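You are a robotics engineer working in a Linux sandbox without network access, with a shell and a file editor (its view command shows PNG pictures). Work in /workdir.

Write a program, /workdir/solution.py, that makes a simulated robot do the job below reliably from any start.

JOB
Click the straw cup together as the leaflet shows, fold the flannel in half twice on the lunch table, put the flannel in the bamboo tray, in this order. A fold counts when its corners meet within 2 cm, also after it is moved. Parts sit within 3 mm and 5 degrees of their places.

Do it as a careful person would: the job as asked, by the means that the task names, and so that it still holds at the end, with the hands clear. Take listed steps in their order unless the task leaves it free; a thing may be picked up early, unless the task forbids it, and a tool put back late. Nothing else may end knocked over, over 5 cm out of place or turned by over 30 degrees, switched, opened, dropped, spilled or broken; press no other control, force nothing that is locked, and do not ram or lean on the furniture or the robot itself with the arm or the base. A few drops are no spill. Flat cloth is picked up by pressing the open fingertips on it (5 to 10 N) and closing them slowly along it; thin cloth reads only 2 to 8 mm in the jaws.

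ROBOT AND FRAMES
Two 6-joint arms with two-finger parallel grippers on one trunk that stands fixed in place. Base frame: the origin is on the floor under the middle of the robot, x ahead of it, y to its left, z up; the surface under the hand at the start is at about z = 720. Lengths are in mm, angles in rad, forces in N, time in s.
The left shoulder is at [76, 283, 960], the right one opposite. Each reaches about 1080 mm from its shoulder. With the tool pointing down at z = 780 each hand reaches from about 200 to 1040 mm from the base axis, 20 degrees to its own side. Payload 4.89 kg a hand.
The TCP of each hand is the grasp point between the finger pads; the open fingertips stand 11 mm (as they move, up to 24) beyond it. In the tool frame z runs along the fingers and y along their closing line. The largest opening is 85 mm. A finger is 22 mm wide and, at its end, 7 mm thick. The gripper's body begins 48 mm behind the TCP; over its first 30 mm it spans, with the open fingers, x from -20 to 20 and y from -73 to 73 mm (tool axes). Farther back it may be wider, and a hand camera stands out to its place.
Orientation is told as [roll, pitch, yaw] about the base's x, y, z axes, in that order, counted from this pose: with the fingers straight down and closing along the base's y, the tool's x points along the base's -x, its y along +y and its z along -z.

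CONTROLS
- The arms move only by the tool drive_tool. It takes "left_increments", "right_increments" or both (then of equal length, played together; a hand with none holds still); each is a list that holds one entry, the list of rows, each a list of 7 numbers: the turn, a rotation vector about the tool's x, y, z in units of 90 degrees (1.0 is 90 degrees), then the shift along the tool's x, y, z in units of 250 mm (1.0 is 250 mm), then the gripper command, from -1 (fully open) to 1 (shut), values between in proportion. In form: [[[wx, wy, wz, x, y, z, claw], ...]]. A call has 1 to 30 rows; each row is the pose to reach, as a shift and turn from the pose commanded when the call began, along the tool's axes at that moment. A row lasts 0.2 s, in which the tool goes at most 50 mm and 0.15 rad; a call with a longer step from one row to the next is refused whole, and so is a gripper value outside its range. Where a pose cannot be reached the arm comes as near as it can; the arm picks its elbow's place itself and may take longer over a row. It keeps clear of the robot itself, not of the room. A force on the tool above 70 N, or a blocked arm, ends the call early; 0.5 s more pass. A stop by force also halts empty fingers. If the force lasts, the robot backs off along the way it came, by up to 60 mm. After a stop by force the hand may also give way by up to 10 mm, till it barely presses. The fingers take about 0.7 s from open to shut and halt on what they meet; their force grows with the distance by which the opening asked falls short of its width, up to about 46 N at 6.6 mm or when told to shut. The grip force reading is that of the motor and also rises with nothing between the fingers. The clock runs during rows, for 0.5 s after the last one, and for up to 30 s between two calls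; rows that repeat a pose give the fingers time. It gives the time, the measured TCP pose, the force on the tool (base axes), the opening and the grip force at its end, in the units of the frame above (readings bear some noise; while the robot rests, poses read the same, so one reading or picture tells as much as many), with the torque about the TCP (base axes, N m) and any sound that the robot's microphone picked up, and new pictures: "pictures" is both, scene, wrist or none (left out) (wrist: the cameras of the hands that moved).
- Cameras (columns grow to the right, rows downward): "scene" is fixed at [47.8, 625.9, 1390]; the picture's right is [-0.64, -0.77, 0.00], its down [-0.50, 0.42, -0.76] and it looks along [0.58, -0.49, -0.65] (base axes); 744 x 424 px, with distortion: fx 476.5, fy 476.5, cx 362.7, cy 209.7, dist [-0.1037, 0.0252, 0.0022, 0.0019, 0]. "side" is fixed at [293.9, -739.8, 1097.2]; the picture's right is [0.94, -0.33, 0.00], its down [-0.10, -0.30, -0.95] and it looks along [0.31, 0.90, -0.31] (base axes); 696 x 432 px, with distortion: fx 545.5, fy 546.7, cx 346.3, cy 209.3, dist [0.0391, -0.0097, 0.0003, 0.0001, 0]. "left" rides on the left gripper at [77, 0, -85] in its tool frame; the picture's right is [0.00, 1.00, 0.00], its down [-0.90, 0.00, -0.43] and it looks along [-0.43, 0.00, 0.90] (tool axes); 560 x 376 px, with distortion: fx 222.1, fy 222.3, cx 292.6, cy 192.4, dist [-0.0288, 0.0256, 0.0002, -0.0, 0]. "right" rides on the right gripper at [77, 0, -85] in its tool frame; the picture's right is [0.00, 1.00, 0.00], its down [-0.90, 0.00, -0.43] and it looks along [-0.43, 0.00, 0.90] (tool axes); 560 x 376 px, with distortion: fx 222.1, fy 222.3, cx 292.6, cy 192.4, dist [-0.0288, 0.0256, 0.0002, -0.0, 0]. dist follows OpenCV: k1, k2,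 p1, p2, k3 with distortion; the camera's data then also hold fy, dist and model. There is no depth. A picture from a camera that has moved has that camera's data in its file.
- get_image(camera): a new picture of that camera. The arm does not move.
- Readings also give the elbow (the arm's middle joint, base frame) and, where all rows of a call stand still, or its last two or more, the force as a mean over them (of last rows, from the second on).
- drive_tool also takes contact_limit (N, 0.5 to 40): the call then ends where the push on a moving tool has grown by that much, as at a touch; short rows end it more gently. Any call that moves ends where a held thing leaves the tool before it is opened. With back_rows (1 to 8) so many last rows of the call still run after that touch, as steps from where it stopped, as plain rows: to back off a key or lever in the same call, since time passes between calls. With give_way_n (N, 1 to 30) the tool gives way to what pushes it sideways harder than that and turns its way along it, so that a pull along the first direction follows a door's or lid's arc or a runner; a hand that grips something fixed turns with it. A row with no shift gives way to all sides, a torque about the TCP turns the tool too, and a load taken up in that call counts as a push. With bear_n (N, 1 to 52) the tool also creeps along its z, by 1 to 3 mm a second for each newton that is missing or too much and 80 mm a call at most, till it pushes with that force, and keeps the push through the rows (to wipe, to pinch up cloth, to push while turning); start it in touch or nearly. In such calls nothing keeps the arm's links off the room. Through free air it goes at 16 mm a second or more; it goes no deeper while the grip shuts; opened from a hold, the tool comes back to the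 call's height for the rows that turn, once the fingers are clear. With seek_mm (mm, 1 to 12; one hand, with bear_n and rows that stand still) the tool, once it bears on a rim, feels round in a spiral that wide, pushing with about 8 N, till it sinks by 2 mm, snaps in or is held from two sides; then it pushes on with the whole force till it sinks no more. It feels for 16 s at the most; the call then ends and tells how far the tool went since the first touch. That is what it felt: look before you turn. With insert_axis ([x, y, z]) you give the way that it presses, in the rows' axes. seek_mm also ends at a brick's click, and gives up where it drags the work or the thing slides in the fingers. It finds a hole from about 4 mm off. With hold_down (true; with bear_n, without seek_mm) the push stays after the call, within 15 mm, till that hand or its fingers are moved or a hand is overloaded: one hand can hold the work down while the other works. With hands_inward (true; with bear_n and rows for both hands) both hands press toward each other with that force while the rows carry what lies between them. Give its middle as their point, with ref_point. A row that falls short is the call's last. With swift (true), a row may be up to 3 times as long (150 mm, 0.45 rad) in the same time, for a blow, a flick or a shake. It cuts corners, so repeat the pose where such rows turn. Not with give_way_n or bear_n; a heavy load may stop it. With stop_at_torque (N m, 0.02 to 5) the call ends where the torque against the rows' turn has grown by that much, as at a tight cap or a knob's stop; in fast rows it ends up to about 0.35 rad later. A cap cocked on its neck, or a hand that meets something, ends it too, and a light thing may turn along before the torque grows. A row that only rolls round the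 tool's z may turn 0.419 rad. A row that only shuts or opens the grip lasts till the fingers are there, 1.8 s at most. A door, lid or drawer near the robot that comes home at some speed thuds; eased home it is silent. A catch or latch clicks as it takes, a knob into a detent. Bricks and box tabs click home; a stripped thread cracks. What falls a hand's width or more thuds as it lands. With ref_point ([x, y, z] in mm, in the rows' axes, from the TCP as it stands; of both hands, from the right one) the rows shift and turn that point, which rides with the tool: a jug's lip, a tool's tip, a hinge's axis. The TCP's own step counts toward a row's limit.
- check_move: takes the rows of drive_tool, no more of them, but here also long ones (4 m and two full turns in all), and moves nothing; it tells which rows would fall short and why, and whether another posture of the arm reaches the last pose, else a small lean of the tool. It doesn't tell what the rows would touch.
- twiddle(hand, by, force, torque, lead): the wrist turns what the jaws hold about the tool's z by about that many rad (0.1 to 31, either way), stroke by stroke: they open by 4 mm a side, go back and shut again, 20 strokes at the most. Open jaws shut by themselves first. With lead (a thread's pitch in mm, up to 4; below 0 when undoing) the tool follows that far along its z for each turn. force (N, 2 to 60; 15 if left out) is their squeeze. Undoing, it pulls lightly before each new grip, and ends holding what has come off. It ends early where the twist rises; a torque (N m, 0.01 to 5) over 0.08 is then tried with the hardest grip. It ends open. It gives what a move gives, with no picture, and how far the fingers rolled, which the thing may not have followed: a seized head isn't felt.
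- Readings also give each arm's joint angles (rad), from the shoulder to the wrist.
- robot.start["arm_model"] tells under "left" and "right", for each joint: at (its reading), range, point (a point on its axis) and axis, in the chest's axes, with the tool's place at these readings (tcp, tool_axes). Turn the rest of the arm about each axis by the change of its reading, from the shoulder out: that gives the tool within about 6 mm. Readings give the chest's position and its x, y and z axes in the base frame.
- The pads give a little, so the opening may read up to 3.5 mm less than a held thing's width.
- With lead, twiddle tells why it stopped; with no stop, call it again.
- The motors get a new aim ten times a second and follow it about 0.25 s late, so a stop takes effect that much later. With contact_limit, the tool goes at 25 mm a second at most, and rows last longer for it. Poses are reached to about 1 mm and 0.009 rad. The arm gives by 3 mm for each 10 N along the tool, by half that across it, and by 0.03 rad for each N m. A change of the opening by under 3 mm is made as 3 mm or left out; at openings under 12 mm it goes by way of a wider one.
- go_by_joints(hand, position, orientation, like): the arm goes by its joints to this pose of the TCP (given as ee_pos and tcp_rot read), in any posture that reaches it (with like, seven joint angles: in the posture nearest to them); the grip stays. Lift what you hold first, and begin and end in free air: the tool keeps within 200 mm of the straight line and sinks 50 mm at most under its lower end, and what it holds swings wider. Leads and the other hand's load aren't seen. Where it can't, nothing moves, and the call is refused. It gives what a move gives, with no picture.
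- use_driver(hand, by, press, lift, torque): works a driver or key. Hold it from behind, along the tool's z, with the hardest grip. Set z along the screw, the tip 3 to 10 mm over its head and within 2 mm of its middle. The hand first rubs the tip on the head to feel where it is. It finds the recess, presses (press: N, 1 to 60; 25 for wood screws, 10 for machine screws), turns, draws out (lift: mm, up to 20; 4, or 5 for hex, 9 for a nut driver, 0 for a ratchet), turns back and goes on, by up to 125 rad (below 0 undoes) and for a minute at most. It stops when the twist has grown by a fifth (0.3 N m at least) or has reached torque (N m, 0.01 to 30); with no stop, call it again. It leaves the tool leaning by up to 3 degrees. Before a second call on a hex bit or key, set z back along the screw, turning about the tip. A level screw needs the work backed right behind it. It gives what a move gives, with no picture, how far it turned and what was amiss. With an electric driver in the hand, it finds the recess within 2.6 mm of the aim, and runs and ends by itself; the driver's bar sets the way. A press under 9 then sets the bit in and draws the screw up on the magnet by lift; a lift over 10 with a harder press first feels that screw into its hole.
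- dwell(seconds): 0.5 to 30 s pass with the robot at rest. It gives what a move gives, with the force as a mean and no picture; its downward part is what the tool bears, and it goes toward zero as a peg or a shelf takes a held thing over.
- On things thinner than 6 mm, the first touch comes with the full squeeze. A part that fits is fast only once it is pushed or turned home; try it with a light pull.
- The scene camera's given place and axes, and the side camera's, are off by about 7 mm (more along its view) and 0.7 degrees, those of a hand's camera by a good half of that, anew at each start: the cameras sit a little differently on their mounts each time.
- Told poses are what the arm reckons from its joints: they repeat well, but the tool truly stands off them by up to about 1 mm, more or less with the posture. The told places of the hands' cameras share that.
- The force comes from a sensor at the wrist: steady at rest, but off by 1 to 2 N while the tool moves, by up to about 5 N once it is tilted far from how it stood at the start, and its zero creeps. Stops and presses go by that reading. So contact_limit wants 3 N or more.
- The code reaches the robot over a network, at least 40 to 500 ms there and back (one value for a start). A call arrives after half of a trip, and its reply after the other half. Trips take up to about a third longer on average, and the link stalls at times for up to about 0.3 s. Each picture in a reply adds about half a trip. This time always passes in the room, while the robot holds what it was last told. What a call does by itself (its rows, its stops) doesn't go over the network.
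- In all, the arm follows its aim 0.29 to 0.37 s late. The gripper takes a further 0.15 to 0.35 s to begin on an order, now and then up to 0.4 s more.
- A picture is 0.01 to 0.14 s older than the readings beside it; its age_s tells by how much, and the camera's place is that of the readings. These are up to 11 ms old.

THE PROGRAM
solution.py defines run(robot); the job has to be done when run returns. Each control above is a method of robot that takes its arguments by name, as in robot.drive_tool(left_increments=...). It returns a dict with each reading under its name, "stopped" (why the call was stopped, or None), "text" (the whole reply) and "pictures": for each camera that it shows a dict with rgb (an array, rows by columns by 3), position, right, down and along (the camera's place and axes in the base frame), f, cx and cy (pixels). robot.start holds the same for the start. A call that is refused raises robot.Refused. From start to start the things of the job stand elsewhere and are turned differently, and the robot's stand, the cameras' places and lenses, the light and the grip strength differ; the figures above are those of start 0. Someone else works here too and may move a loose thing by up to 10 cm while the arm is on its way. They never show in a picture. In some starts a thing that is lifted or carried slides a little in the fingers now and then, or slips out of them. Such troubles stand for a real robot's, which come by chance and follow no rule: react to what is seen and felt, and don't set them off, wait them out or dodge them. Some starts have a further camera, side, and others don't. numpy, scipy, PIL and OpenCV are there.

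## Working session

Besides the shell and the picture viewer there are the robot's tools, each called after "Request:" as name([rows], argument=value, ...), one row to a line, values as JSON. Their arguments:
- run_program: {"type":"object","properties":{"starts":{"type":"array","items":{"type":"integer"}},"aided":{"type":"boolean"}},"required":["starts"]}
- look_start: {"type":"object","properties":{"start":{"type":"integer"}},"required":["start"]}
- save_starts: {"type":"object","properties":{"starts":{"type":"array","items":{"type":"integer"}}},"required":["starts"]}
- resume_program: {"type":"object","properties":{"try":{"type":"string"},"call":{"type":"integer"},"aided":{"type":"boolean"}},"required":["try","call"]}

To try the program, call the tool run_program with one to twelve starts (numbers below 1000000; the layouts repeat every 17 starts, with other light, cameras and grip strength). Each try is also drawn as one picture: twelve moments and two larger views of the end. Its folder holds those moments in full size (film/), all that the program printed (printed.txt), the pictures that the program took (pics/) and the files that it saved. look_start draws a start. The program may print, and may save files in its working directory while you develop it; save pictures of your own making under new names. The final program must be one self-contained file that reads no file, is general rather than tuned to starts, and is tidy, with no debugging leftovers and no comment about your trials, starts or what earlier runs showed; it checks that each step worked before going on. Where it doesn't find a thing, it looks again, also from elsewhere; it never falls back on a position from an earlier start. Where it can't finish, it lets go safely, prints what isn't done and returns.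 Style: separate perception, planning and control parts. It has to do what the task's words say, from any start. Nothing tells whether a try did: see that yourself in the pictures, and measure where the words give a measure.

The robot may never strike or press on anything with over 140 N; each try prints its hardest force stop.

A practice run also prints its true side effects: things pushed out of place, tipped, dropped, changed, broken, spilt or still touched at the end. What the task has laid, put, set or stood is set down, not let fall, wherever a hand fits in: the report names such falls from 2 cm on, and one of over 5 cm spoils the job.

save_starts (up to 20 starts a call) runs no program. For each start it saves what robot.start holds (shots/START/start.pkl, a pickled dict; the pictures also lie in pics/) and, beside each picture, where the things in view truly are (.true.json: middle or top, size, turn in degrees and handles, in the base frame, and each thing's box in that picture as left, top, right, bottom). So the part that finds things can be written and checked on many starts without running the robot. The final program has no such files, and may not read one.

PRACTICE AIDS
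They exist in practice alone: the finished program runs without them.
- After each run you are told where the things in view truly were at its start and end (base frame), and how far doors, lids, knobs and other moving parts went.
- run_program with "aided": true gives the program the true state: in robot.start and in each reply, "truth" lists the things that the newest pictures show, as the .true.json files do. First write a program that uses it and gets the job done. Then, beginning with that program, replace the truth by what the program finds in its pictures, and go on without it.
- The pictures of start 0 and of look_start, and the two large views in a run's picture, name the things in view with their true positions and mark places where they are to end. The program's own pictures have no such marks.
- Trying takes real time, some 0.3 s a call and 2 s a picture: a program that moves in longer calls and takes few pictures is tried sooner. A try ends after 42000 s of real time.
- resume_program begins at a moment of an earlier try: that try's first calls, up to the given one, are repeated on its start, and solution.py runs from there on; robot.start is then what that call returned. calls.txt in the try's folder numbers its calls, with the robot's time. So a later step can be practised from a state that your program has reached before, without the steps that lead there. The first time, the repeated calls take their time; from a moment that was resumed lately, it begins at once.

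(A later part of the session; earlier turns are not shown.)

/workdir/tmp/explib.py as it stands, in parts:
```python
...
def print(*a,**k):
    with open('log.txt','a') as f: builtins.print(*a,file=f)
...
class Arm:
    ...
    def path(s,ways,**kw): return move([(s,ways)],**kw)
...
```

Request:
run_program(starts=[636,637,638,639,640,641,642,643,644,645,646,647])

```text
start 636: the program ran to its end; ended at 834 s after 286 calls; force stops 0; side effects: none; picture: runs/068_start636/film.png
truly, at the start (base frame, mm): two-handled cup holder middle [690.0, -163.0, 756.0], turned 174.0 degrees; white cup liner middle [690.0, -317.0, 773.0], turned -90.0 degrees; purple name band middle [731.0, -418.0, 734.0], turned -90.0 degrees; blue straw middle [695.0, -490.0, 790.0], turned -90.0 degrees; yellow cup lid middle [600.0, -320.0, 742.0], turned -90.0 degrees; pink mouthpiece middle [755.0, -325.0, 728.0], turned -67.0 degrees; green straw cover middle [600.0, -475.0, 762.0], turned -90.0 degrees; flannel middle [646.0, 39.0, 741.0], its own corners [[523.0, 43.0, 729.0], [632.0, -13.0, 723.0], [795.0, 11.0, 724.0], [627.0, 156.0, 728.0]], 34% lying open; lunch table top [800.0, -50.0, 720.0], turned -180.0 degrees; cloth tray top [647.0, 211.0, 725.0], turned -78.0 degrees; cup parts board middle [645.0, -395.0, 742.0], turned -90.0 degrees; bamboo tray middle [647.0, 211.0, 729.0], turned -78.0 degrees
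truly, at the end (base frame, mm): two-handled cup holder middle [496.0, -573.0, 756.0], turned 91.0 degrees; white cup liner middle [496.0, -572.0, 773.0], turned -1.0 degrees; purple name band middle [496.0, -573.0, 773.0], turned -135.0 degrees; blue straw middle [496.0, -572.0, 799.0], turned -75.0 degrees; yellow cup lid middle [496.0, -572.0, 823.0], turned -66.0 degrees; pink mouthpiece middle [496.0, -573.0, 866.0], turned -87.0 degrees; green straw cover middle [496.0, -572.0, 855.0], turned 152.0 degrees; flannel middle [643.0, 200.0, 739.0], its own corners [[697.0, 274.0, 734.0], [695.0, 285.0, 739.0], [696.0, 276.0, 746.0], [698.0, 285.0, 728.0]], 26% lying open; lunch table top [800.0, -50.0, 720.0], turned -180.0 degrees; cloth tray top [647.0, 211.0, 725.0], turned -78.0 degrees; bamboo tray middle [647.0, 211.0, 729.0], turned -78.0 degrees; cup parts board middle [645.0, -395.0, 742.0], turned -90.0 degrees; straw cup leaflet middle [975.0, -120.0, 853.0], turned -103.0 degrees

start 637: the program ran to its end; ended at 748 s after 267 calls; force stops 0; side effects: none; picture: runs/068_start637/film.png
truly, at the start (base frame, mm): two-handled cup holder middle [749.0, 29.0, 756.0], turned -30.0 degrees; white cup liner middle [738.0, -119.0, 773.0], turned -91.0 degrees; purple name band middle [734.0, -215.0, 735.0], turned -91.0 degrees; blue straw middle [742.0, -292.0, 790.0], turned -91.0 degrees; yellow cup lid middle [648.0, -121.0, 742.0], turned -91.0 degrees; pink mouthpiece middle [642.0, -206.0, 743.0], turned -91.0 degrees; green straw cover middle [647.0, -276.0, 762.0], turned -91.0 degrees; flannel middle [696.0, 244.0, 739.0], its own corners [[599.0, 256.0, 723.0], [682.0, 183.0, 723.0], [871.0, 275.0, 723.0],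 [661.0, 351.0, 725.0]], 38% lying open; lunch table top [850.0, 150.0, 720.0], turned 180.0 degrees; cloth tray top [711.0, 452.0, 725.0], turned -101.0 degrees; cup parts board middle [693.0, -196.0, 742.0], turned -91.0 degrees; bamboo tray middle [711.0, 452.0, 729.0], turned -101.0 degrees; straw cup leaflet middle [1020.0, 261.0, 853.0], turned -108.0 degrees
truly, at the end (base frame, mm): two-handled cup holder middle [547.0, -373.0, 756.0], turned -90.0 degrees; white cup liner middle [547.0, -373.0, 773.0], turned -173.0 degrees; purple name band middle [546.0, -373.0, 773.0], turned 4.0 degrees; blue straw middle [548.0, -373.0, 799.0], turned -110.0 degrees; yellow cup lid middle [547.0, -373.0, 823.0], turned -93.0 degrees; pink mouthpiece middle [547.0, -373.0, 866.0], turned -54.0 degrees; green straw cover middle [547.0, -373.0, 855.0], turned -91.0 degrees; flannel middle [712.0, 445.0, 738.0], its own corners [[654.0, 518.0, 728.0], [658.0, 526.0, 750.0], [659.0, 534.0, 735.0], [656.0, 521.0, 734.0]], 27% lying open; lunch table top [850.0, 150.0, 720.0], turned 180.0 degrees; cloth tray top [711.0, 452.0, 725.0], turned -101.0 degrees; bamboo tray middle [711.0, 452.0, 729.0], turned -101.0 degrees; cup parts board middle [693.0, -196.0, 742.0], turned -91.0 degrees; straw cup leaflet middle [1020.0, 261.0, 853.0], turned -108.0 degrees

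start 638: the program ran to its end; ended at 810 s after 279 calls; force stops 0; side effects: none; picture: runs/068_start638/film.png
truly, at the start (base frame, mm): two-handled cup holder middle [707.0, -201.0, 756.0], turned -3.0 degrees; white cup liner middle [687.0, -318.0, 773.0], turned -92.0 degrees; purple name band middle [681.0, -414.0, 735.0], turned -92.0 degrees; blue straw middle [686.0, -491.0, 790.0], turned -92.0 degrees; yellow cup lid middle [597.0, -318.0, 742.0], turned -92.0 degrees; pink mouthpiece middle [589.0, -402.0, 743.0], turned -92.0 degrees; green straw cover middle [592.0, -472.0, 762.0], turned -92.0 degrees; flannel middle [645.0, 45.0, 738.0], its own corners [[549.0, 57.0, 723.0], [632.0, -17.0, 723.0], [821.0, 77.0, 723.0], [611.0, 152.0, 725.0]], 38% lying open; lunch table top [800.0, -50.0, 720.0], turned -180.0 degrees; cloth tray top [546.0, 285.0, 725.0], turned -93.0 degrees; cup parts board middle [640.0, -394.0, 742.0], turned -92.0 degrees; bamboo tray middle [546.0, 285.0, 729.0], turned -93.0 degrees; straw cup leaflet middle [978.0, 37.0, 853.0], turned -90.0 degrees
truly, at the end (base frame, mm): two-handled cup holder middle [500.0, -575.0, 756.0], turned -92.0 degrees; white cup liner middle [500.0, -576.0, 773.0], turned 0.0 degrees; purple name band middle [501.0, -575.0, 773.0], turned -63.0 degrees; blue straw middle [500.0, -576.0, 799.0], turned -64.0 degrees; yellow cup lid middle [500.0, -576.0, 823.0], turned -65.0 degrees; pink mouthpiece middle [500.0, -576.0, 866.0], turned -124.0 degrees; green straw cover middle [500.0, -576.0, 855.0], turned 157.0 degrees; flannel middle [544.0, 278.0, 737.0], its own corners [[615.0, 342.0, 728.0], [612.0, 348.0, 749.0], [624.0, 340.0, 741.0], [615.0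, 345.0, 734.0]], 27% lying open; lunch table top [800.0, -50.0, 720.0], turned -180.0 degrees; cloth tray top [546.0, 285.0, 725.0], turned -93.0 degrees; bamboo tray middle [546.0, 285.0, 729.0], turned -93.0 degrees; cup parts board middle [640.0, -394.0, 742.0], turned -92.0 degrees

start 639: the program ran to its end; ended at 694 s after 250 calls; force stops 0; side effects: none; picture: runs/068_start639/film.png
truly, at the start (base frame, mm): two-handled cup holder middle [752.0, -77.0, 756.0], turned -5.0 degrees; white cup liner middle [800.0, -220.0, 769.0], turned 107.0 degrees; purple name band middle [737.0, -313.0, 735.0], turned -90.0 degrees; blue straw middle [745.0, -390.0, 790.0], turned -90.0 degrees; yellow cup lid middle [650.0, -220.0, 742.0], turned -90.0 degrees; pink mouthpiece middle [645.0, -305.0, 743.0], turned -90.0 degrees; green straw cover middle [650.0, -375.0, 762.0], turned -90.0 degrees; flannel middle [695.0, 145.0, 739.0], its own corners [[599.0, 156.0, 723.0], [682.0, 83.0, 723.0], [870.0, 173.0, 723.0], [658.0, 243.0, 744.0]], 37% lying open; lunch table top [850.0, 50.0, 720.0], turned 180.0 degrees; cloth tray top [637.0, 355.0, 725.0], turned -103.0 degrees; bamboo tray middle [637.0, 355.0, 729.0], turned -103.0 degrees; cup parts board middle [695.0, -295.0, 742.0], turned -90.0 degrees
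truly, at the end (base frame, mm): two-handled cup holder middle [544.0, -477.0, 756.0], turned -91.0 degrees; white cup liner middle [544.0, -478.0, 773.0], turned 17.0 degrees; purple name band middle [544.0, -477.0, 773.0], turned -73.0 degrees; blue straw middle [544.0, -478.0, 799.0], turned -67.0 degrees; yellow cup lid middle [544.0, -478.0, 823.0], turned -79.0 degrees; pink mouthpiece middle [544.0, -478.0, 866.0], turned -18.0 degrees; green straw cover middle [544.0, -478.0, 855.0], turned -98.0 degrees; flannel middle [638.0, 347.0, 740.0], its own corners [[582.0, 428.0, 728.0], [580.0, 417.0, 746.0], [580.0, 416.0, 741.0], [580.0, 427.0, 737.0]], 26% lying open; lunch table top [850.0, 50.0, 720.0], turned 180.0 degrees; cloth tray top [637.0, 355.0, 725.0], turned -103.0 degrees; bamboo tray middle [637.0, 355.0, 729.0], turned -103.0 degrees; cup parts board middle [695.0, -295.0, 742.0], turned -90.0 degrees; straw cup leaflet middle [1033.0, 112.0, 853.0], turned -80.0 degrees

start 640: the program ran to its end; ended at 650 s after 220 calls; force stops 0; side effects: none; picture: runs/068_start640/film.png
truly, at the start (base frame, mm): two-handled cup holder middle [714.0, -121.0, 756.0], turned 93.0 degrees; white cup liner middle [740.0, -267.0, 773.0], turned -90.0 degrees; purple name band middle [737.0, -363.0, 735.0], turned -90.0 degrees; blue straw middle [745.0, -440.0, 790.0], turned -90.0 degrees; yellow cup lid middle [650.0, -270.0, 742.0], turned -90.0 degrees; pink mouthpiece middle [645.0, -355.0, 743.0], turned -90.0 degrees; green straw cover middle [650.0, -425.0, 762.0], turned -90.0 degrees; flannel middle [695.0, 95.0, 738.0], its own corners [[599.0, 107.0, 723.0], [682.0, 33.0, 723.0], [871.0, 127.0, 723.0], [661.0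, 202.0, 725.0]], 38% lying open; lunch table top [850.0, 0.0, 720.0], turned -180.0 degrees; cloth tray top [718.0, 350.0, 725.0], turned -112.0 degrees; bamboo tray middle [718.0, 350.0, 729.0], turned -112.0 degrees; cup parts board middle [695.0, -345.0, 742.0], turned -90.0 degrees
truly, at the end (base frame, mm): two-handled cup holder middle [547.0, -521.0, 756.0], turned 90.0 degrees; white cup liner middle [547.0, -521.0, 773.0], turned 164.0 degrees; purple name band middle [547.0, -521.0, 773.0], turned -71.0 degrees; blue straw middle [547.0, -522.0, 799.0], turned -91.0 degrees; yellow cup lid middle [547.0, -521.0, 823.0], turned -76.0 degrees; pink mouthpiece middle [547.0, -522.0, 866.0], turned -71.0 degrees; green straw cover middle [547.0, -521.0, 855.0], turned -89.0 degrees; flannel middle [720.0, 343.0, 741.0], its own corners [[681.0, 432.0, 728.0], [685.0, 434.0, 749.0], [677.0, 427.0, 739.0], [683.0, 430.0, 735.0]], 26% lying open; lunch table top [850.0, 0.0, 720.0], turned -180.0 degrees; cloth tray top [718.0, 350.0, 725.0], turned -112.0 degrees; bamboo tray middle [718.0, 350.0, 729.0], turned -112.0 degrees; cup parts board middle [695.0, -345.0, 742.0], turned -90.0 degrees; straw cup leaflet middle [1015.0, -1.0, 853.0], turned -80.0 degrees

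start 641: the program ran to its end; ended at 725 s after 261 calls; force stops 0; side effects: none; picture: runs/068_start641/film.png
truly, at the start (base frame, mm): two-handled cup holder middle [682.0, 9.0, 756.0], turned -168.0 degrees; white cup liner middle [690.0, -117.0, 773.0], turned -90.0 degrees; purple name band middle [687.0, -213.0, 735.0], turned -90.0 degrees; blue straw middle [695.0, -290.0, 790.0], turned -90.0 degrees; yellow cup lid middle [600.0, -120.0, 742.0], turned -90.0 degrees; pink mouthpiece middle [595.0, -205.0, 743.0], turned -90.0 degrees; green straw cover middle [600.0, -275.0, 762.0], turned -90.0 degrees; flannel middle [645.0, 245.0, 740.0], its own corners [[550.0, 258.0, 723.0], [632.0, 183.0, 723.0], [820.0, 278.0, 723.0], [613.0, 352.0, 741.0]], 37% lying open; lunch table top [800.0, 150.0, 720.0], turned 180.0 degrees; cloth tray top [576.0, 444.0, 725.0], turned -111.0 degrees; cup parts board middle [645.0, -195.0, 742.0], turned -90.0 degrees; bamboo tray middle [576.0, 444.0, 729.0], turned -111.0 degrees; straw cup leaflet middle [982.0, 232.0, 853.0], turned -81.0 degrees
truly, at the end (base frame, mm): two-handled cup holder middle [499.0, -369.0, 756.0], turned -90.0 degrees; white cup liner middle [500.0, -369.0, 773.0], turned -179.0 degrees; purple name band middle [500.0, -369.0, 773.0], turned -15.0 degrees; blue straw middle [499.0, -369.0, 799.0], turned -109.0 degrees; yellow cup lid middle [500.0, -369.0, 823.0], turned -98.0 degrees; pink mouthpiece middle [499.0, -369.0, 866.0], turned -139.0 degrees; green straw cover middle [500.0, -369.0, 855.0], turned -90.0 degrees; flannel middle [582.0, 452.0, 737.0], its own corners [[533.0, 536.0, 728.0], [533.0, 534.0, 749.0], [542.0, 543.0, 740.0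], [534.0, 540.0, 740.0]], 27% lying open; lunch table top [800.0, 150.0, 720.0], turned 180.0 degrees; cloth tray top [576.0, 444.0, 725.0], turned -111.0 degrees; bamboo tray middle [576.0, 444.0, 729.0], turned -111.0 degrees; cup parts board middle [645.0, -195.0, 742.0], turned -90.0 degrees; straw cup leaflet middle [982.0, 232.0, 853.0], turned -81.0 degrees

start 642: the program ran to its end; ended at 935 s after 323 calls; force stops 0; side effects: none; picture: runs/068_start642/film.png
truly, at the start (base frame, mm): two-handled cup holder middle [603.0, -72.0, 756.0], turned 84.0 degrees; white cup liner middle [640.0, -217.0, 773.0], turned -90.0 degrees; purple name band middle [637.0, -313.0, 735.0], turned -90.0 degrees; blue straw middle [645.0, -390.0, 790.0], turned -90.0 degrees; yellow cup lid middle [550.0, -220.0, 742.0], turned -90.0 degrees; pink mouthpiece middle [545.0, -305.0, 743.0], turned -90.0 degrees; green straw cover middle [550.0, -375.0, 762.0], turned -90.0 degrees; flannel middle [595.0, 145.0, 738.0], its own corners [[499.0, 157.0, 723.0], [582.0, 83.0, 723.0], [771.0, 176.0, 723.0], [561.0, 251.0, 725.0]], 38% lying open; lunch table top [750.0, 50.0, 720.0], turned 180.0 degrees; cloth tray top [535.0, 386.0, 725.0], turned -96.0 degrees; cup parts board middle [595.0, -295.0, 742.0], turned -90.0 degrees; bamboo tray middle [535.0, 386.0, 729.0], turned -96.0 degrees
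truly, at the end (base frame, mm): two-handled cup holder middle [449.0, -471.0, 756.0], turned 89.0 degrees; white cup liner middle [450.0, -472.0, 773.0], turned 180.0 degrees; purple name band middle [450.0, -472.0, 773.0], turned -55.0 degrees; blue straw middle [450.0, -472.0, 799.0], turned -78.0 degrees; yellow cup lid middle [450.0, -472.0, 823.0], turned -77.0 degrees; pink mouthpiece middle [450.0, -472.0, 866.0], turned -57.0 degrees; green straw cover middle [450.0, -472.0, 855.0], turned 151.0 degrees; flannel middle [533.0, 380.0, 740.0], its own corners [[602.0, 441.0, 728.0], [601.0, 447.0, 749.0], [610.0, 443.0, 739.0], [600.0, 445.0, 733.0]], 26% lying open; lunch table top [750.0, 50.0, 720.0], turned 180.0 degrees; cloth tray top [535.0, 386.0, 725.0], turned -96.0 degrees; bamboo tray middle [535.0, 386.0, 729.0], turned -96.0 degrees; cup parts board middle [595.0, -295.0, 742.0], turned -90.0 degrees

start 643: the program ran to its end; ended at 686 s after 243 calls; force stops 0; side effects: none; picture: runs/068_start643/film.png
truly, at the start (base frame, mm): two-handled cup holder middle [623.0, -136.0, 756.0], turned 17.0 degrees; white cup liner middle [640.0, -267.0, 773.0], turned -90.0 degrees; purple name band middle [637.0, -363.0, 735.0], turned -90.0 degrees; blue straw middle [645.0, -440.0, 790.0], turned -90.0 degrees; yellow cup lid middle [550.0, -270.0, 742.0], turned -90.0 degrees; pink mouthpiece middle [699.0, -269.0, 728.0], turned -23.0 degrees; green straw cover middle [550.0, -425.0, 762.0], turned -90.0 degrees; flannel middle [596.0, 94.0, 739.0], its own corners [[500.0, 107.0, 723.0], [582.0, 33.0, 723.0], [770.0, 128.0, 723.0], [566.0, 200.0, 724.0]], 36% lying open; lunch table top [750.0, 0.0, 720.0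], turned -180.0 degrees; cloth tray top [584.0, 307.0, 725.0], turned -105.0 degrees; bamboo tray middle [584.0, 307.0, 729.0], turned -105.0 degrees; straw cup leaflet middle [914.0, 86.0, 853.0], turned -83.0 degrees; cup parts board middle [595.0, -345.0, 742.0], turned -90.0 degrees
truly, at the end (base frame, mm): two-handled cup holder middle [448.0, -520.0, 756.0], turned 90.0 degrees; white cup liner middle [447.0, -520.0, 773.0], turned -180.0 degrees; purple name band middle [448.0, -520.0, 773.0], turned -66.0 degrees; blue straw middle [446.0, -519.0, 799.0], turned -77.0 degrees; yellow cup lid middle [447.0, -520.0, 823.0], turned -68.0 degrees; pink mouthpiece middle [446.0, -519.0, 866.0], turned -93.0 degrees; green straw cover middle [447.0, -520.0, 855.0], turned -15.0 degrees; flannel middle [583.0, 308.0, 740.0], its own corners [[533.0, 392.0, 728.0], [540.0, 390.0, 754.0], [531.0, 384.0, 743.0], [537.0, 390.0, 741.0]], 26% lying open; lunch table top [750.0, 0.0, 720.0], turned -180.0 degrees; cloth tray top [584.0, 307.0, 725.0], turned -105.0 degrees; bamboo tray middle [584.0, 307.0, 729.0], turned -105.0 degrees; cup parts board middle [595.0, -345.0, 742.0], turned -90.0 degrees; straw cup leaflet middle [914.0, 86.0, 853.0], turned -83.0 degrees

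start 644: the program ran to its end; ended at 611 s after 221 calls; force stops 0; side effects: none; picture: runs/068_start644/film.png
truly, at the start (base frame, mm): two-handled cup holder middle [709.0, -54.0, 756.0], turned 176.0 degrees; white cup liner middle [690.0, -167.0, 773.0], turned -90.0 degrees; purple name band middle [687.0, -263.0, 735.0], turned -90.0 degrees; blue straw middle [695.0, -340.0, 790.0], turned -90.0 degrees; yellow cup lid middle [600.0, -170.0, 742.0], turned -90.0 degrees; pink mouthpiece middle [595.0, -255.0, 743.0], turned -90.0 degrees; green straw cover middle [600.0, -325.0, 762.0], turned -90.0 degrees; flannel middle [645.0, 195.0, 739.0], its own corners [[550.0, 207.0, 723.0], [632.0, 133.0, 723.0], [819.0, 223.0, 723.0], [607.0, 297.0, 740.0]], 36% lying open; lunch table top [800.0, 100.0, 720.0], turned 180.0 degrees; cloth tray top [599.0, 415.0, 725.0], turned -111.0 degrees; bamboo tray middle [599.0, 415.0, 729.0], turned -111.0 degrees; cup parts board middle [645.0, -245.0, 742.0], turned -90.0 degrees
truly, at the end (base frame, mm): two-handled cup holder middle [499.0, -420.0, 756.0], turned 89.0 degrees; white cup liner middle [499.0, -419.0, 773.0], turned 3.0 degrees; purple name band middle [499.0, -419.0, 773.0], turned -13.0 degrees; blue straw middle [499.0, -420.0, 799.0], turned -86.0 degrees; yellow cup lid middle [499.0, -419.0, 823.0], turned -115.0 degrees; pink mouthpiece middle [499.0, -420.0, 866.0], turned -53.0 degrees; green straw cover middle [499.0, -419.0, 855.0], turned -90.0 degrees; flannel middle [607.0, 410.0, 738.0], its own corners [[559.0, 493.0, 728.0], [557.0, 496.0, 750.0], [564.0, 501.0, 740.0], [557.0, 496.0, 734.0]], 27% lying open; lunch table top [800.0, 100.0,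 720.0], turned 180.0 degrees; cloth tray top [599.0, 415.0, 725.0], turned -111.0 degrees; bamboo tray middle [599.0, 415.0, 729.0], turned -111.0 degrees; cup parts board middle [645.0, -245.0, 742.0], turned -90.0 degrees; straw cup leaflet middle [974.0, 219.0, 853.0], turned -77.0 degrees

start 645: the program ran to its end; ended at 693 s after 241 calls; force stops 0; side effects: none; picture: runs/068_start645/film.png
truly, at the start (base frame, mm): two-handled cup holder middle [776.0, -101.0, 756.0], turned -129.0 degrees; white cup liner middle [755.0, -272.0, 773.0], turned -96.0 degrees; purple name band middle [742.0, -367.0, 735.0], turned -96.0 degrees; blue straw middle [742.0, -444.0, 790.0], turned -96.0 degrees; yellow cup lid middle [666.0, -265.0, 742.0], turned -96.0 degrees; pink mouthpiece middle [651.0, -349.0, 743.0], turned -96.0 degrees; green straw cover middle [649.0, -419.0, 762.0], turned -96.0 degrees; flannel middle [695.0, 95.0, 738.0], its own corners [[599.0, 107.0, 723.0], [682.0, 33.0, 723.0], [871.0, 127.0, 723.0], [661.0, 202.0, 725.0]], 38% lying open; lunch table top [850.0, 0.0, 720.0], turned -180.0 degrees; cloth tray top [653.0, 338.0, 725.0], turned -57.0 degrees; bamboo tray middle [653.0, 338.0, 729.0], turned -57.0 degrees; cup parts board middle [702.0, -344.0, 742.0], turned -96.0 degrees
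truly, at the end (base frame, mm): two-handled cup holder middle [546.0, -528.0, 756.0], turned -91.0 degrees; white cup liner middle [546.0, -527.0, 773.0], turned 167.0 degrees; purple name band middle [546.0, -528.0, 773.0], turned -76.0 degrees; blue straw middle [546.0, -528.0, 799.0], turned -94.0 degrees; yellow cup lid middle [546.0, -527.0, 823.0], turned -76.0 degrees; pink mouthpiece middle [546.0, -528.0, 866.0], turned -73.0 degrees; green straw cover middle [546.0, -527.0, 855.0], turned -92.0 degrees; flannel middle [654.0, 331.0, 741.0], its own corners [[674.0, 426.0, 728.0], [671.0, 425.0, 747.0], [676.0, 426.0, 740.0], [674.0, 424.0, 734.0]], 26% lying open; lunch table top [850.0, 0.0, 720.0], turned -180.0 degrees; cloth tray top [653.0, 338.0, 725.0], turned -57.0 degrees; bamboo tray middle [653.0, 338.0, 729.0], turned -57.0 degrees; cup parts board middle [702.0, -344.0, 742.0], turned -96.0 degrees

start 646: the program ran to its end; ended at 787 s after 270 calls; force stops 0; side effects: none; picture: runs/068_start646/film.png
truly, at the start (base frame, mm): two-handled cup holder middle [649.0, -44.0, 756.0], turned -11.0 degrees; white cup liner middle [647.0, -168.0, 773.0], turned -93.0 degrees; purple name band middle [639.0, -264.0, 735.0], turned -93.0 degrees; blue straw middle [644.0, -342.0, 790.0], turned -93.0 degrees; yellow cup lid middle [556.0, -167.0, 742.0], turned -93.0 degrees; pink mouthpiece middle [548.0, -252.0, 743.0], turned -93.0 degrees; green straw cover middle [549.0, -322.0, 762.0], turned -93.0 degrees; flannel middle [595.0, 195.0, 738.0], its own corners [[499.0, 207.0, 723.0], [582.0, 133.0, 723.0], [771.0, 227.0, 723.0], [561.0, 302.0, 725.0]], 38% lying open; lunch table top [750.0, 100.0,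 720.0], turned -180.0 degrees; cloth tray top [519.0, 421.0, 725.0], turned -70.0 degrees; cup parts board middle [598.0, -244.0, 742.0], turned -93.0 degrees; bamboo tray middle [519.0, 421.0, 729.0], turned -70.0 degrees; straw cup leaflet middle [914.0, 164.0, 853.0], turned -75.0 degrees
truly, at the end (base frame, mm): two-handled cup holder middle [449.0, -422.0, 756.0], turned -90.0 degrees; white cup liner middle [449.0, -422.0, 773.0], turned -177.0 degrees; purple name band middle [449.0, -423.0, 773.0], turned -56.0 degrees; blue straw middle [450.0, -422.0, 799.0], turned -95.0 degrees; yellow cup lid middle [449.0, -422.0, 823.0], turned -57.0 degrees; pink mouthpiece middle [450.0, -422.0, 866.0], turned -56.0 degrees; green straw cover middle [449.0, -422.0, 855.0], turned 162.0 degrees; flannel middle [521.0, 418.0, 741.0], its own corners [[562.0, 501.0, 728.0], [561.0, 502.0, 756.0], [559.0, 505.0, 740.0], [568.0, 502.0, 734.0]], 25% lying open; lunch table top [750.0, 100.0, 720.0], turned -180.0 degrees; cloth tray top [519.0, 421.0, 725.0], turned -70.0 degrees; bamboo tray middle [519.0, 421.0, 729.0], turned -70.0 degrees; cup parts board middle [598.0, -244.0, 742.0], turned -93.0 degrees; straw cup leaflet middle [914.0, 164.0, 853.0], turned -75.0 degrees

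start 647: the program ran to its end; ended at 583 s after 241 calls; force stops 0; side effects: none; picture: runs/068_start647/film.png
truly, at the start (base frame, mm): two-handled cup holder middle [673.0, -20.0, 756.0], turned 111.0 degrees; white cup liner middle [690.0, -167.0, 773.0], turned -90.0 degrees; purple name band middle [687.0, -263.0, 735.0], turned -90.0 degrees; blue straw middle [695.0, -340.0, 790.0], turned -90.0 degrees; yellow cup lid middle [600.0, -170.0, 742.0], turned -90.0 degrees; pink mouthpiece middle [595.0, -255.0, 743.0], turned -90.0 degrees; green straw cover middle [600.0, -325.0, 762.0], turned -90.0 degrees; flannel middle [645.0, 195.0, 738.0], its own corners [[549.0, 207.0, 723.0], [632.0, 133.0, 723.0], [821.0, 226.0, 723.0], [611.0, 301.0, 725.0]], 38% lying open; lunch table top [800.0, 100.0, 720.0], turned 180.0 degrees; cloth tray top [665.0, 436.0, 725.0], turned -86.0 degrees; bamboo tray middle [665.0, 436.0, 729.0], turned -86.0 degrees; cup parts board middle [645.0, -245.0, 742.0], turned -90.0 degrees
truly, at the end (base frame, mm): two-handled cup holder middle [500.0, -419.0, 756.0], turned 90.0 degrees; white cup liner middle [500.0, -419.0, 773.0], turned -178.0 degrees; purple name band middle [501.0, -419.0, 773.0], turned -2.0 degrees; blue straw middle [500.0, -420.0, 799.0], turned -91.0 degrees; yellow cup lid middle [500.0, -419.0, 823.0], turned -114.0 degrees; pink mouthpiece middle [500.0, -420.0, 866.0], turned -55.0 degrees; green straw cover middle [500.0, -419.0, 855.0], turned -90.0 degrees; flannel middle [659.0, 435.0, 741.0], its own corners [[716.0, 510.0, 728.0], [713.0, 518.0, 741.0], [723.0, 507.0, 737.0], [715.0, 510.0, 734.0]], 27% lying open; lunch table top [800.0, 100.0,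 720.0], turned 180.0 degrees; cloth tray top [665.0, 436.0, 725.0], turned -86.0 degrees; bamboo tray middle [665.0, 436.0, 729.0], turned -86.0 degrees; cup parts board middle [645.0, -245.0, 742.0], turned -90.0 degrees
```

```bash
cd /workdir && cmp solution.py tmp/clean_067.py.txt && echo same; python3 - <<'EOF'
import numpy as np, itertools
C={636:[[697,274,734],[695,285,739],[696,276,746],[698,285,728]],
637:[[654,518,728],[658,526,750],[659,534,735],[656,521,734]],
638:[[615,342,728],[612,348,749],[624,340,741],[615,345,734]],
639:[[582,428,728],[580,417,746],[580,416,741],[580,427,737]],
640:[[681,432,728],[685,434,749],[677,427,739],[683,430,735]],
641:[[533,536,728],[533,534,749],[542,543,740],[534,540,740]],
642:[[602,441,728],[601,447,749],[610,443,739],[600,445,733]],
643:[[533,392,728],[540,390,754],[531,384,743],[537,390,741]],
644:[[559,493,728],[557,496,750],[564,501,740],[557,496,734]],
645:[[674,426,728],[671,425,747],[676,426,740],[674,424,734]],
646:[[562,501,728],[561,502,756],[559,505,740],[568,502,734]],
647:[[716,510,728],[713,518,741],[723,507,737],[715,510,734]]}
for s,c in C.items():
    c=np.array(c,float)
    print(s,'xy max %.1f'%max(np.linalg.norm((a-b)[:2]) for a,b in itertools.combinations(c,2)),'3d max %.1f'%max(np.linalg.norm(a-b) for a,b in itertools.combinations(c,2)))
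EOF
for s in $(seq 636 647); do echo "$s: $(cat runs/068_start$s/printed.txt | head -3)"; done; ls runs/068_start646 runs/068_start646/film
```

```text
same
636 xy max 11.2 3d max 20.2
637 xy max 16.8 3d max 23.7
638 xy max 14.4 3d max 22.0
639 xy max 12.2 3d max 21.2
640 xy max 10.6 3d max 21.5
641 xy max 12.7 3d max 21.1
642 xy max 10.2 3d max 21.9
643 xy max 10.8 3d max 27.0
644 xy max 9.4 3d max 22.3
645 xy max 5.1 3d max 19.3
646 xy max 9.5 3d max 28.0
647 xy max 14.9 3d max 15.6
636: 
637: 
638: 
639: 
640: 
641: 
642: 
643: 
644: 
645: 
646: 
647: 
runs/068_start646:
calls.txt
film
film.png
pics
printed.txt
solution.py

runs/068_start646/film:
00_0s.png
01_30s.png
02_68s.png
03_110s.png
04_143s.png
05_181s.png
06_226s.png
07_282s.png
08_352s.png
09_525s.png
10_653s.png
11_787s.png
```

View /workdir/runs/068_start646/film.png

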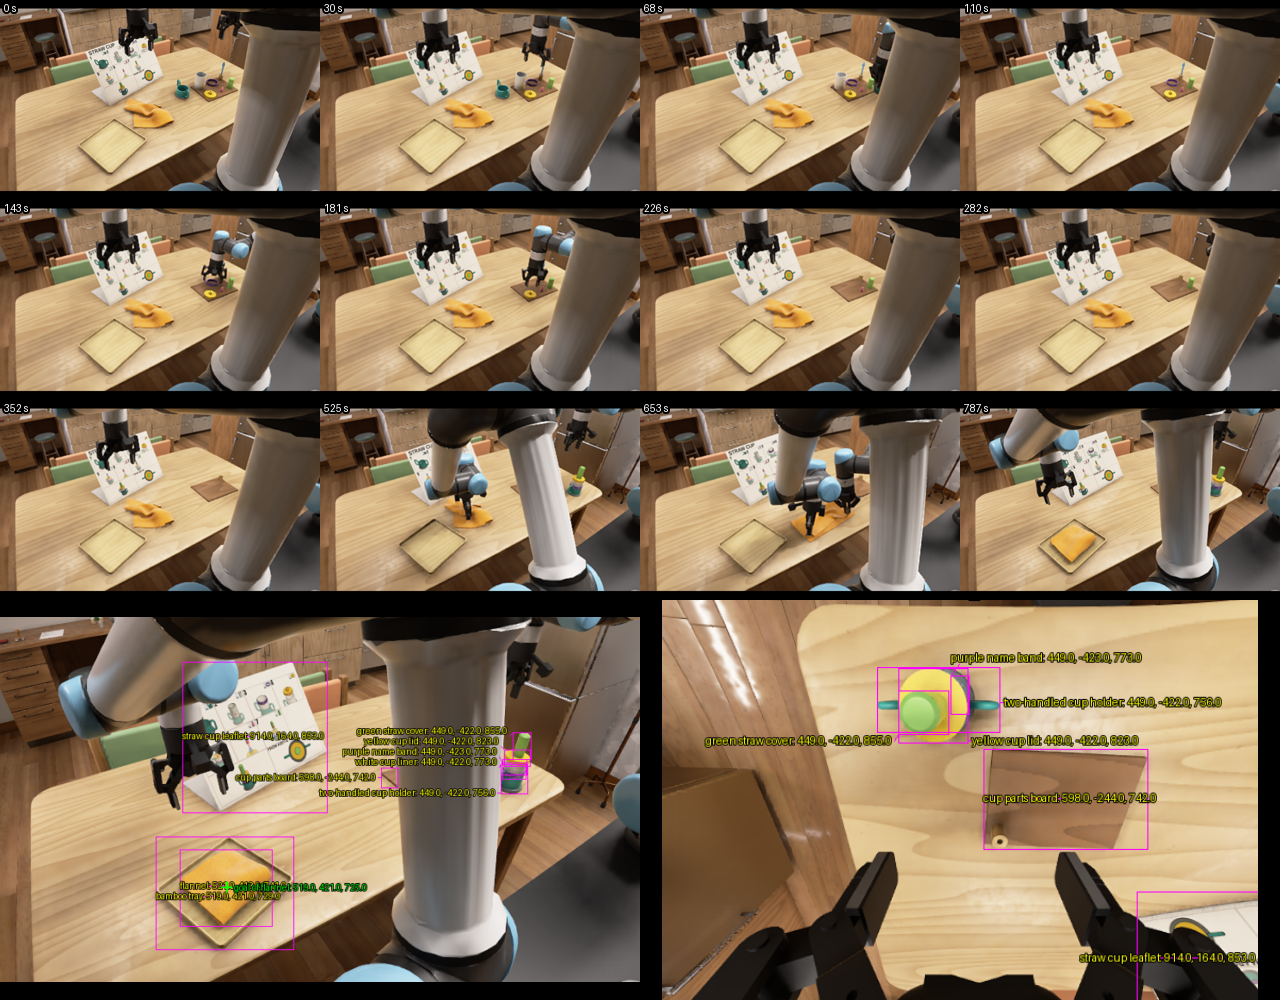

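```bash
cd /workdir; head -5 runs/068_start642/calls.txt | cut -c1-250; for s in $(seq 636 647); do f=runs/068_start$s/calls.txt; echo "$s left-tool $(grep -c 'left the tool' $f) thud $(grep -ci thud $f) click $(grep -ci 'click\|snap' $f) lines $(wc -l < $f)"; done
python3 - <<'EOF'
from PIL import Image, ImageDraw
import glob
W=Image.new('RGB',(4*480,3*274))
for i,s in enumerate(range(636,648)):
    f=sorted(glob.glob(f'/workdir/runs/068_start{s}/film/11_*.png'))
    if not f: print('none',s); continue
    im=Image.open(f[0]).convert('RGB').resize((480,274)); ImageDraw.Draw(im).text((4,4),str(s),fill=(255,255,0))
    W.paste(im,((i%4)*480,(i//4)*274))
W.save('/tmp/ends.png')
EOF
```

```text
1 2.0 s drive_tool
2 4.0 s drive_tool
3 6.5 s drive_tool
4 13.8 s drive_tool
5 16.2 s drive_tool
636 left-tool 0 thud 0 click 0 lines 286
637 left-tool 0 thud 0 click 0 lines 267
638 left-tool 0 thud 0 click 0 lines 279
639 left-tool 0 thud 0 click 0 lines 250
640 left-tool 0 thud 0 click 0 lines 220
641 left-tool 0 thud 0 click 0 lines 261
642 left-tool 0 thud 0 click 0 lines 323
643 left-tool 0 thud 0 click 0 lines 243
644 left-tool 0 thud 0 click 0 lines 221
645 left-tool 0 thud 0 click 0 lines 241
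646 left-tool 0 thud 0 click 0 lines 270
647 left-tool 0 thud 0 click 0 lines 241
```

View /tmp/ends.png

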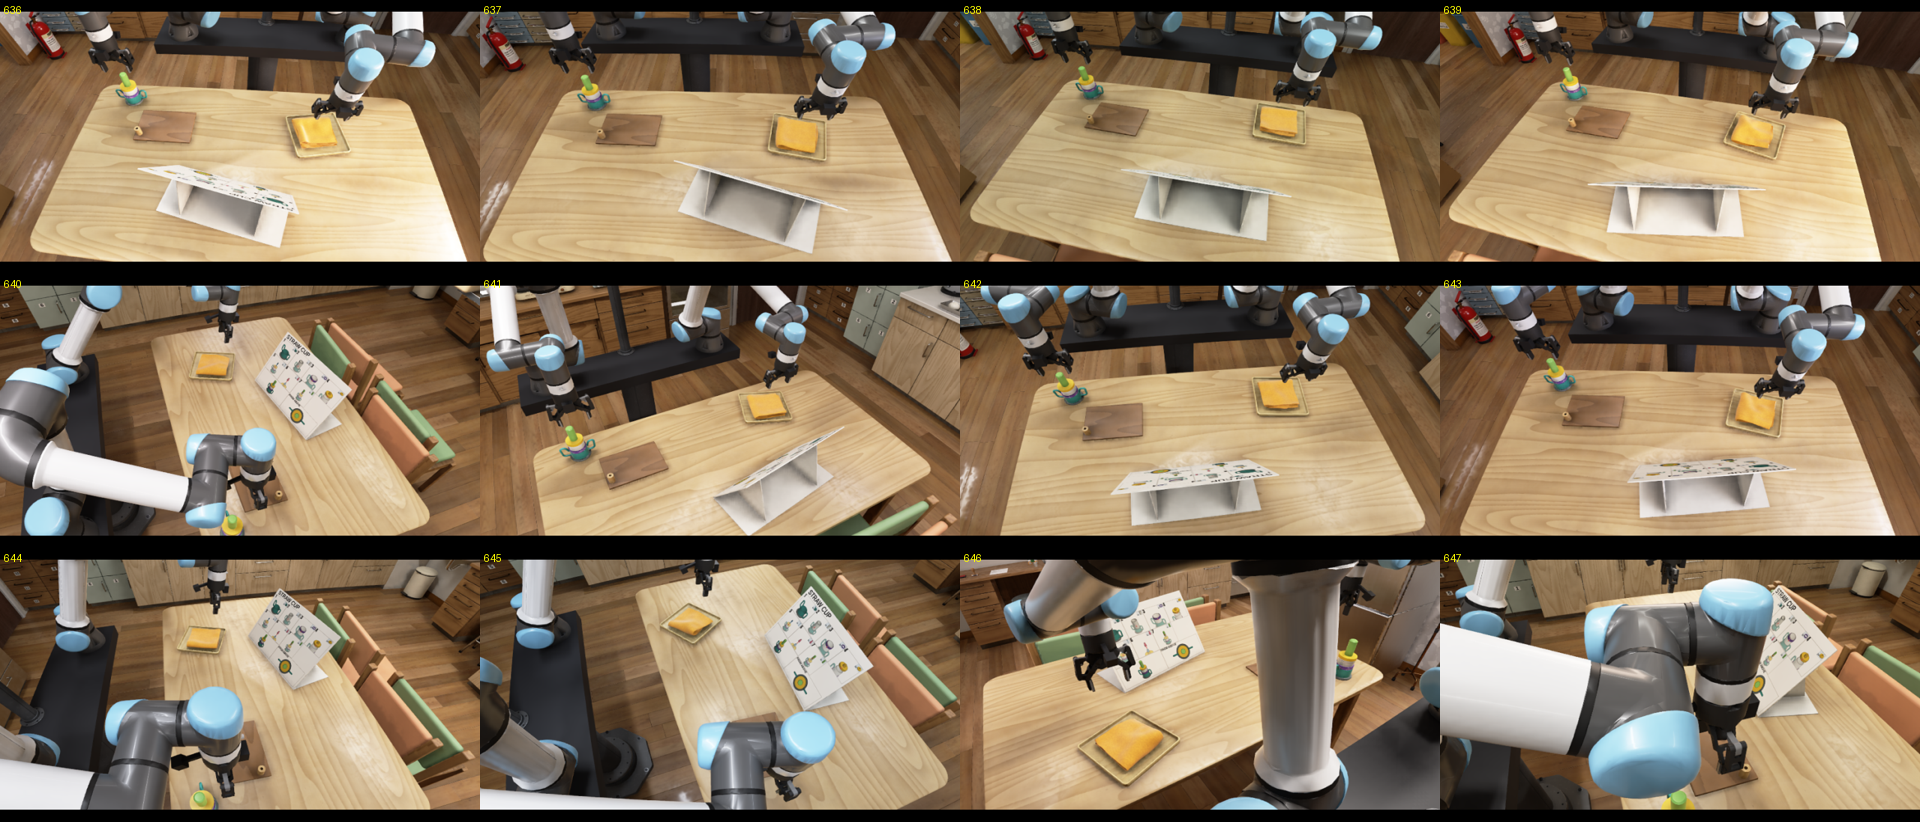

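```bash
cd /workdir && cmp solution.py runs/068_start642/solution.py && echo "solution.py is the one that ran"; echo '--- leftovers'; grep -nE "open\(|pickle|truth|imwrite|\.save\(|print\(|TODO|XXX|debug|dbg|start [0-9]|trial|earlier run" solution.py; echo '--- imports'; grep -nE "^(import|from) " solution.py; python3 -m pyflakes solution.py 2>&1 | head; echo '--- comments'; grep -nE "#" solution.py | grep -v -- "-----" | cut -c1-150 | head -120; tail -25 solution.py; for s in $(seq 636 647); do echo -n "$s: $(ls runs/068_start$s/pics/*right*.png 2>/dev/null | wc -l)r/$(ls runs/068_start$s/pics/*left*.png 2>/dev/null | wc -l)l  "; done; ls runs/068_start642/pics | head
```

```text
solution.py is the one that ran
--- leftovers
2186:            print(f'Not done: {name} ({trouble}).')
2189:                    print(f'Not done: {later[0]}.')
--- imports
6:import re
7:from collections import namedtuple
8:from contextlib import suppress
9:from dataclasses import dataclass, replace
10:from functools import partial
11:from itertools import combinations, product
13:import cv2
14:import numpy as np
15:from scipy.ndimage import map_coordinates
16:from scipy.optimize import least_squares, minimize
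17:from scipy.spatial.transform import Rotation
python3.13: No module named pyflakes
--- comments
20:# What is known of the robot and the things
25:CAMERA_PLACE = np.array([77.0, 0.0, -85.0])     # in the tool frame
27:GIVE = .3                                       # mm for each N along the tool
38:BRINK = 8.0                                     # of the table, left out because the floor may look like the flannel
39:ROUNDING = 6.0                                  # by which the outline seen falls short of a corner
40:CORNER_FLAP, FIRST_FLAP, SECOND_FLAP = 52.0, 34.0, 52.0     # cloth taken between the fingers
41:# Where a fold sets its corner down, toward the robot and to the left of the corner below. The right one of the
42:# first fold stays short, because the second fold takes that layer round the inner, shorter way.
45:BARE_LINE, BARE_WIDTH = 44.0, 13.0              # so far from the near hem, so much of the lower layer should show then
46:STROKE_LINE, STROKE_FORCE = 36.0, 3.5           # how far from the near hem, and how hard, a short layer is stroked out
47:STROKE_LOSS = 5.0                               # by which it follows the fingers less far
48:# A fold's arch in eight steps: the heights above its end, and how far each hand of the first one bows inward.
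52:SECOND_HOLD = 30.0                              # how far from the near hem the second fold takes hold
54:CARRYING_LEANS = (38.0, 32.0, 27.0, 22.0)       # the more the better, as far as the arm reaches
55:OVERHANG = 30.0                                 # of the packet's corner, so that a finger gets under it
56:RELEASE = 27.0                                  # height at which the fingers let the packet's corner go
57:PACKET_TOP = 22.0                               # under a light touch
58:FINGER_ROOM = 42.0                              # that a pinch needs between a corner and the tray
59:ASTRAY = 23.0                                   # how far off the middle of the free strip the flat cloth may lie
60:CARRYING_HEIGHT = 205.0                         # at which the hanging packet clears the tray's rim
69:    section: tuple      # closed outline (radius, height), outer wall first
70:    creases: tuple      # corners of the section that show as edges from above
71:    colours: tuple      # ranges: least and most hue, least and most saturation
72:    seat: float         # height of its foot in the finished cup
73:    entry: float        # height of its foot where it starts to engage
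74:    grip_at: float      # height of the fingertips above its foot
76:    opening: float      # jaws before the grip
77:    lead: float         # how far past its entry it has surely found its way in
78:    hidden: float = 0   # height below which something else usually covers it
80:    contrast: tuple = None      # for a pale part: the mix of red, green and blue in which it stands out
81:    coloured: float = 0         # height below which its upright wall takes on the table's colour
82:    dip: tuple = None           # for a tapering part: least and most slope of its axis when it lies
111:PARTS = (LINER, BAND, LID, STRAW, MOUTHPIECE, COVER)    # in the leaflet's order
119:# Geometry
249:# Perception: pictures
256:        self.mount = np.zeros(6)    # shift (mm) and turn (rad) from the told place, in its own axes
257:        self.balances = []          # channel gains that give the table a set tone in its first pictures
347:# Perception: the round parts
431:    for _ in range(4):      # climb to the top of that peak
542:    if kind is LINER:       # the fringes of the other parts are as pale as it is
624:    if kind is LINER:       # its pale edges tell no more surely than the grip where it is
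648:# Perception: table, board, tray and flannel
844:# Planning: where things are, and how the hand gets at them
854:        self.edge = None        # x of the table's near edge
856:        self.stand = None       # foot of the straw's stand
857:        self.handles = 0.0      # heading of the holder's handles
858:        self.bodies = {}        # by kind, wherever they were last seen
859:        self.in_cup = []        # kinds that have been fitted
1000:    skews = (0,) if kind is STRAW else (0, -10, 10)     # the straw's collar is too short for the pads to square it
1075:# Planning: the flannel
1092:    thickness: float    # by how much the inner finger is likely to stand higher
1093:    lean: float = 30.0  # the most that the wrist leans
1114:        asked[-4:] = 0      # a last short step would be left out
1289:# Control
1459:            if loosened:        # whether the hold is lost is told by the opening, after the move
1509:# The job: the cup
1519:        self.ruled_out = {}     # by kind: a place where it has just been missed
1606:        for kind in PARTS[len(scene.in_cup):][:1]:      # the next part may have slipped into its place
1899:# The job: the flannel
1908:        self.patch = None           # the flannel as last seen
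1909:        self.view = None            # and the picture of it
1910:        self.laid = False           # once it has been, its near hem is the one that hung free
1911:        self.floor = {}             # the table's level as each hand's outer finger last felt it
1912:        self.facing = None          # heading from its middle to where its four corners meet, while that is known
2169:# The whole job


# ---------------------------------------------------------------------------
# The whole job
# ---------------------------------------------------------------------------

def run(robot):
    rig, scene = Rig(robot), Scene()
    lookout = Lookout(rig, scene)
    cup, flannel = CupJob(rig, scene, lookout), FlannelJob(rig, scene)
    steps = (('find the things', lookout.survey, 2, True),
             ('clear the holder out of the way', cup.clear_the_strip, 1, True),
             ('click the cup together', cup.assemble, 1, False),
             ('fold the flannel twice', flannel.fold, 1, True),
             ('put the flannel in the tray', flannel.put_in_tray, 1, True))
    rig.left.go(*rig.left.over_to(Way(np.array([560.0, 330, 335]), pointing_down(0), WIDE_OPEN)), lenient=True)
    for index, (name, step, tries, needed_later) in enumerate(steps):
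        try:
            persist(rig, step, tries)
        except Trouble as trouble:
            print(f'Not done: {name} ({trouble}).')
            if needed_later:
                for later in steps[index + 1:]:
                    print(f'Not done: {later[0]}.')
                return
636: 62r/8l  637: 50r/7l  638: 66r/7l  639: 56r/7l  640: 49r/7l  641: 57r/7l  642: 70r/7l  643: 51r/7l  644: 49r/6l  645: 50r/7l  646: 59r/7l  647: 50r/7l  000_left.json
000_left.png
000_right.json
000_right.png
000_scene.json
000_scene.png
000_side.json
000_side.png
002_right.json
002_right.png
```

View /workdir/runs/068_start642/film.png

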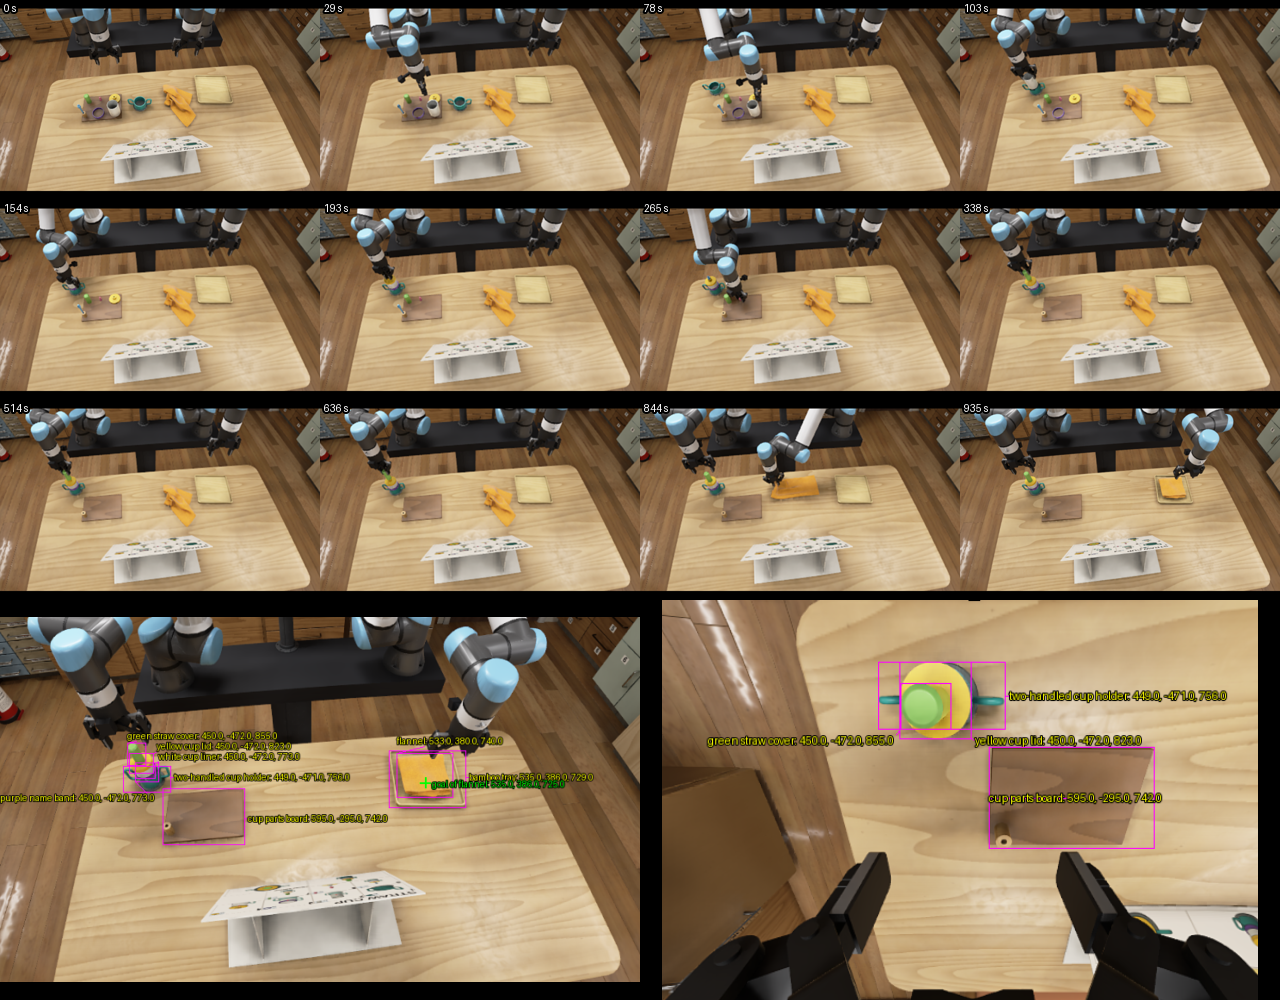

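```bash
cd /workdir && python3 - <<'EOF'
from PIL import Image, ImageDraw
import glob, os
def sheet(s, out, cols=10, w=196, h=132):
    fs=sorted(glob.glob(f'runs/068_start{s}/pics/*_right.png'))[1:]
    W=Image.new('RGB',(cols*w,((len(fs)+cols-1)//cols)*h))
    for i,f in enumerate(fs):
        im=Image.open(f).convert('RGB').resize((w,h)); ImageDraw.Draw(im).text((3,2),os.path.basename(f)[:3],fill=(0,0,255))
        W.paste(im,((i%cols)*w,(i//cols)*h))
    W.save(out)
sheet(642,'/tmp/s642.png'); sheet(638,'/tmp/s638.png')
EOF
```

```text
(no output)
```

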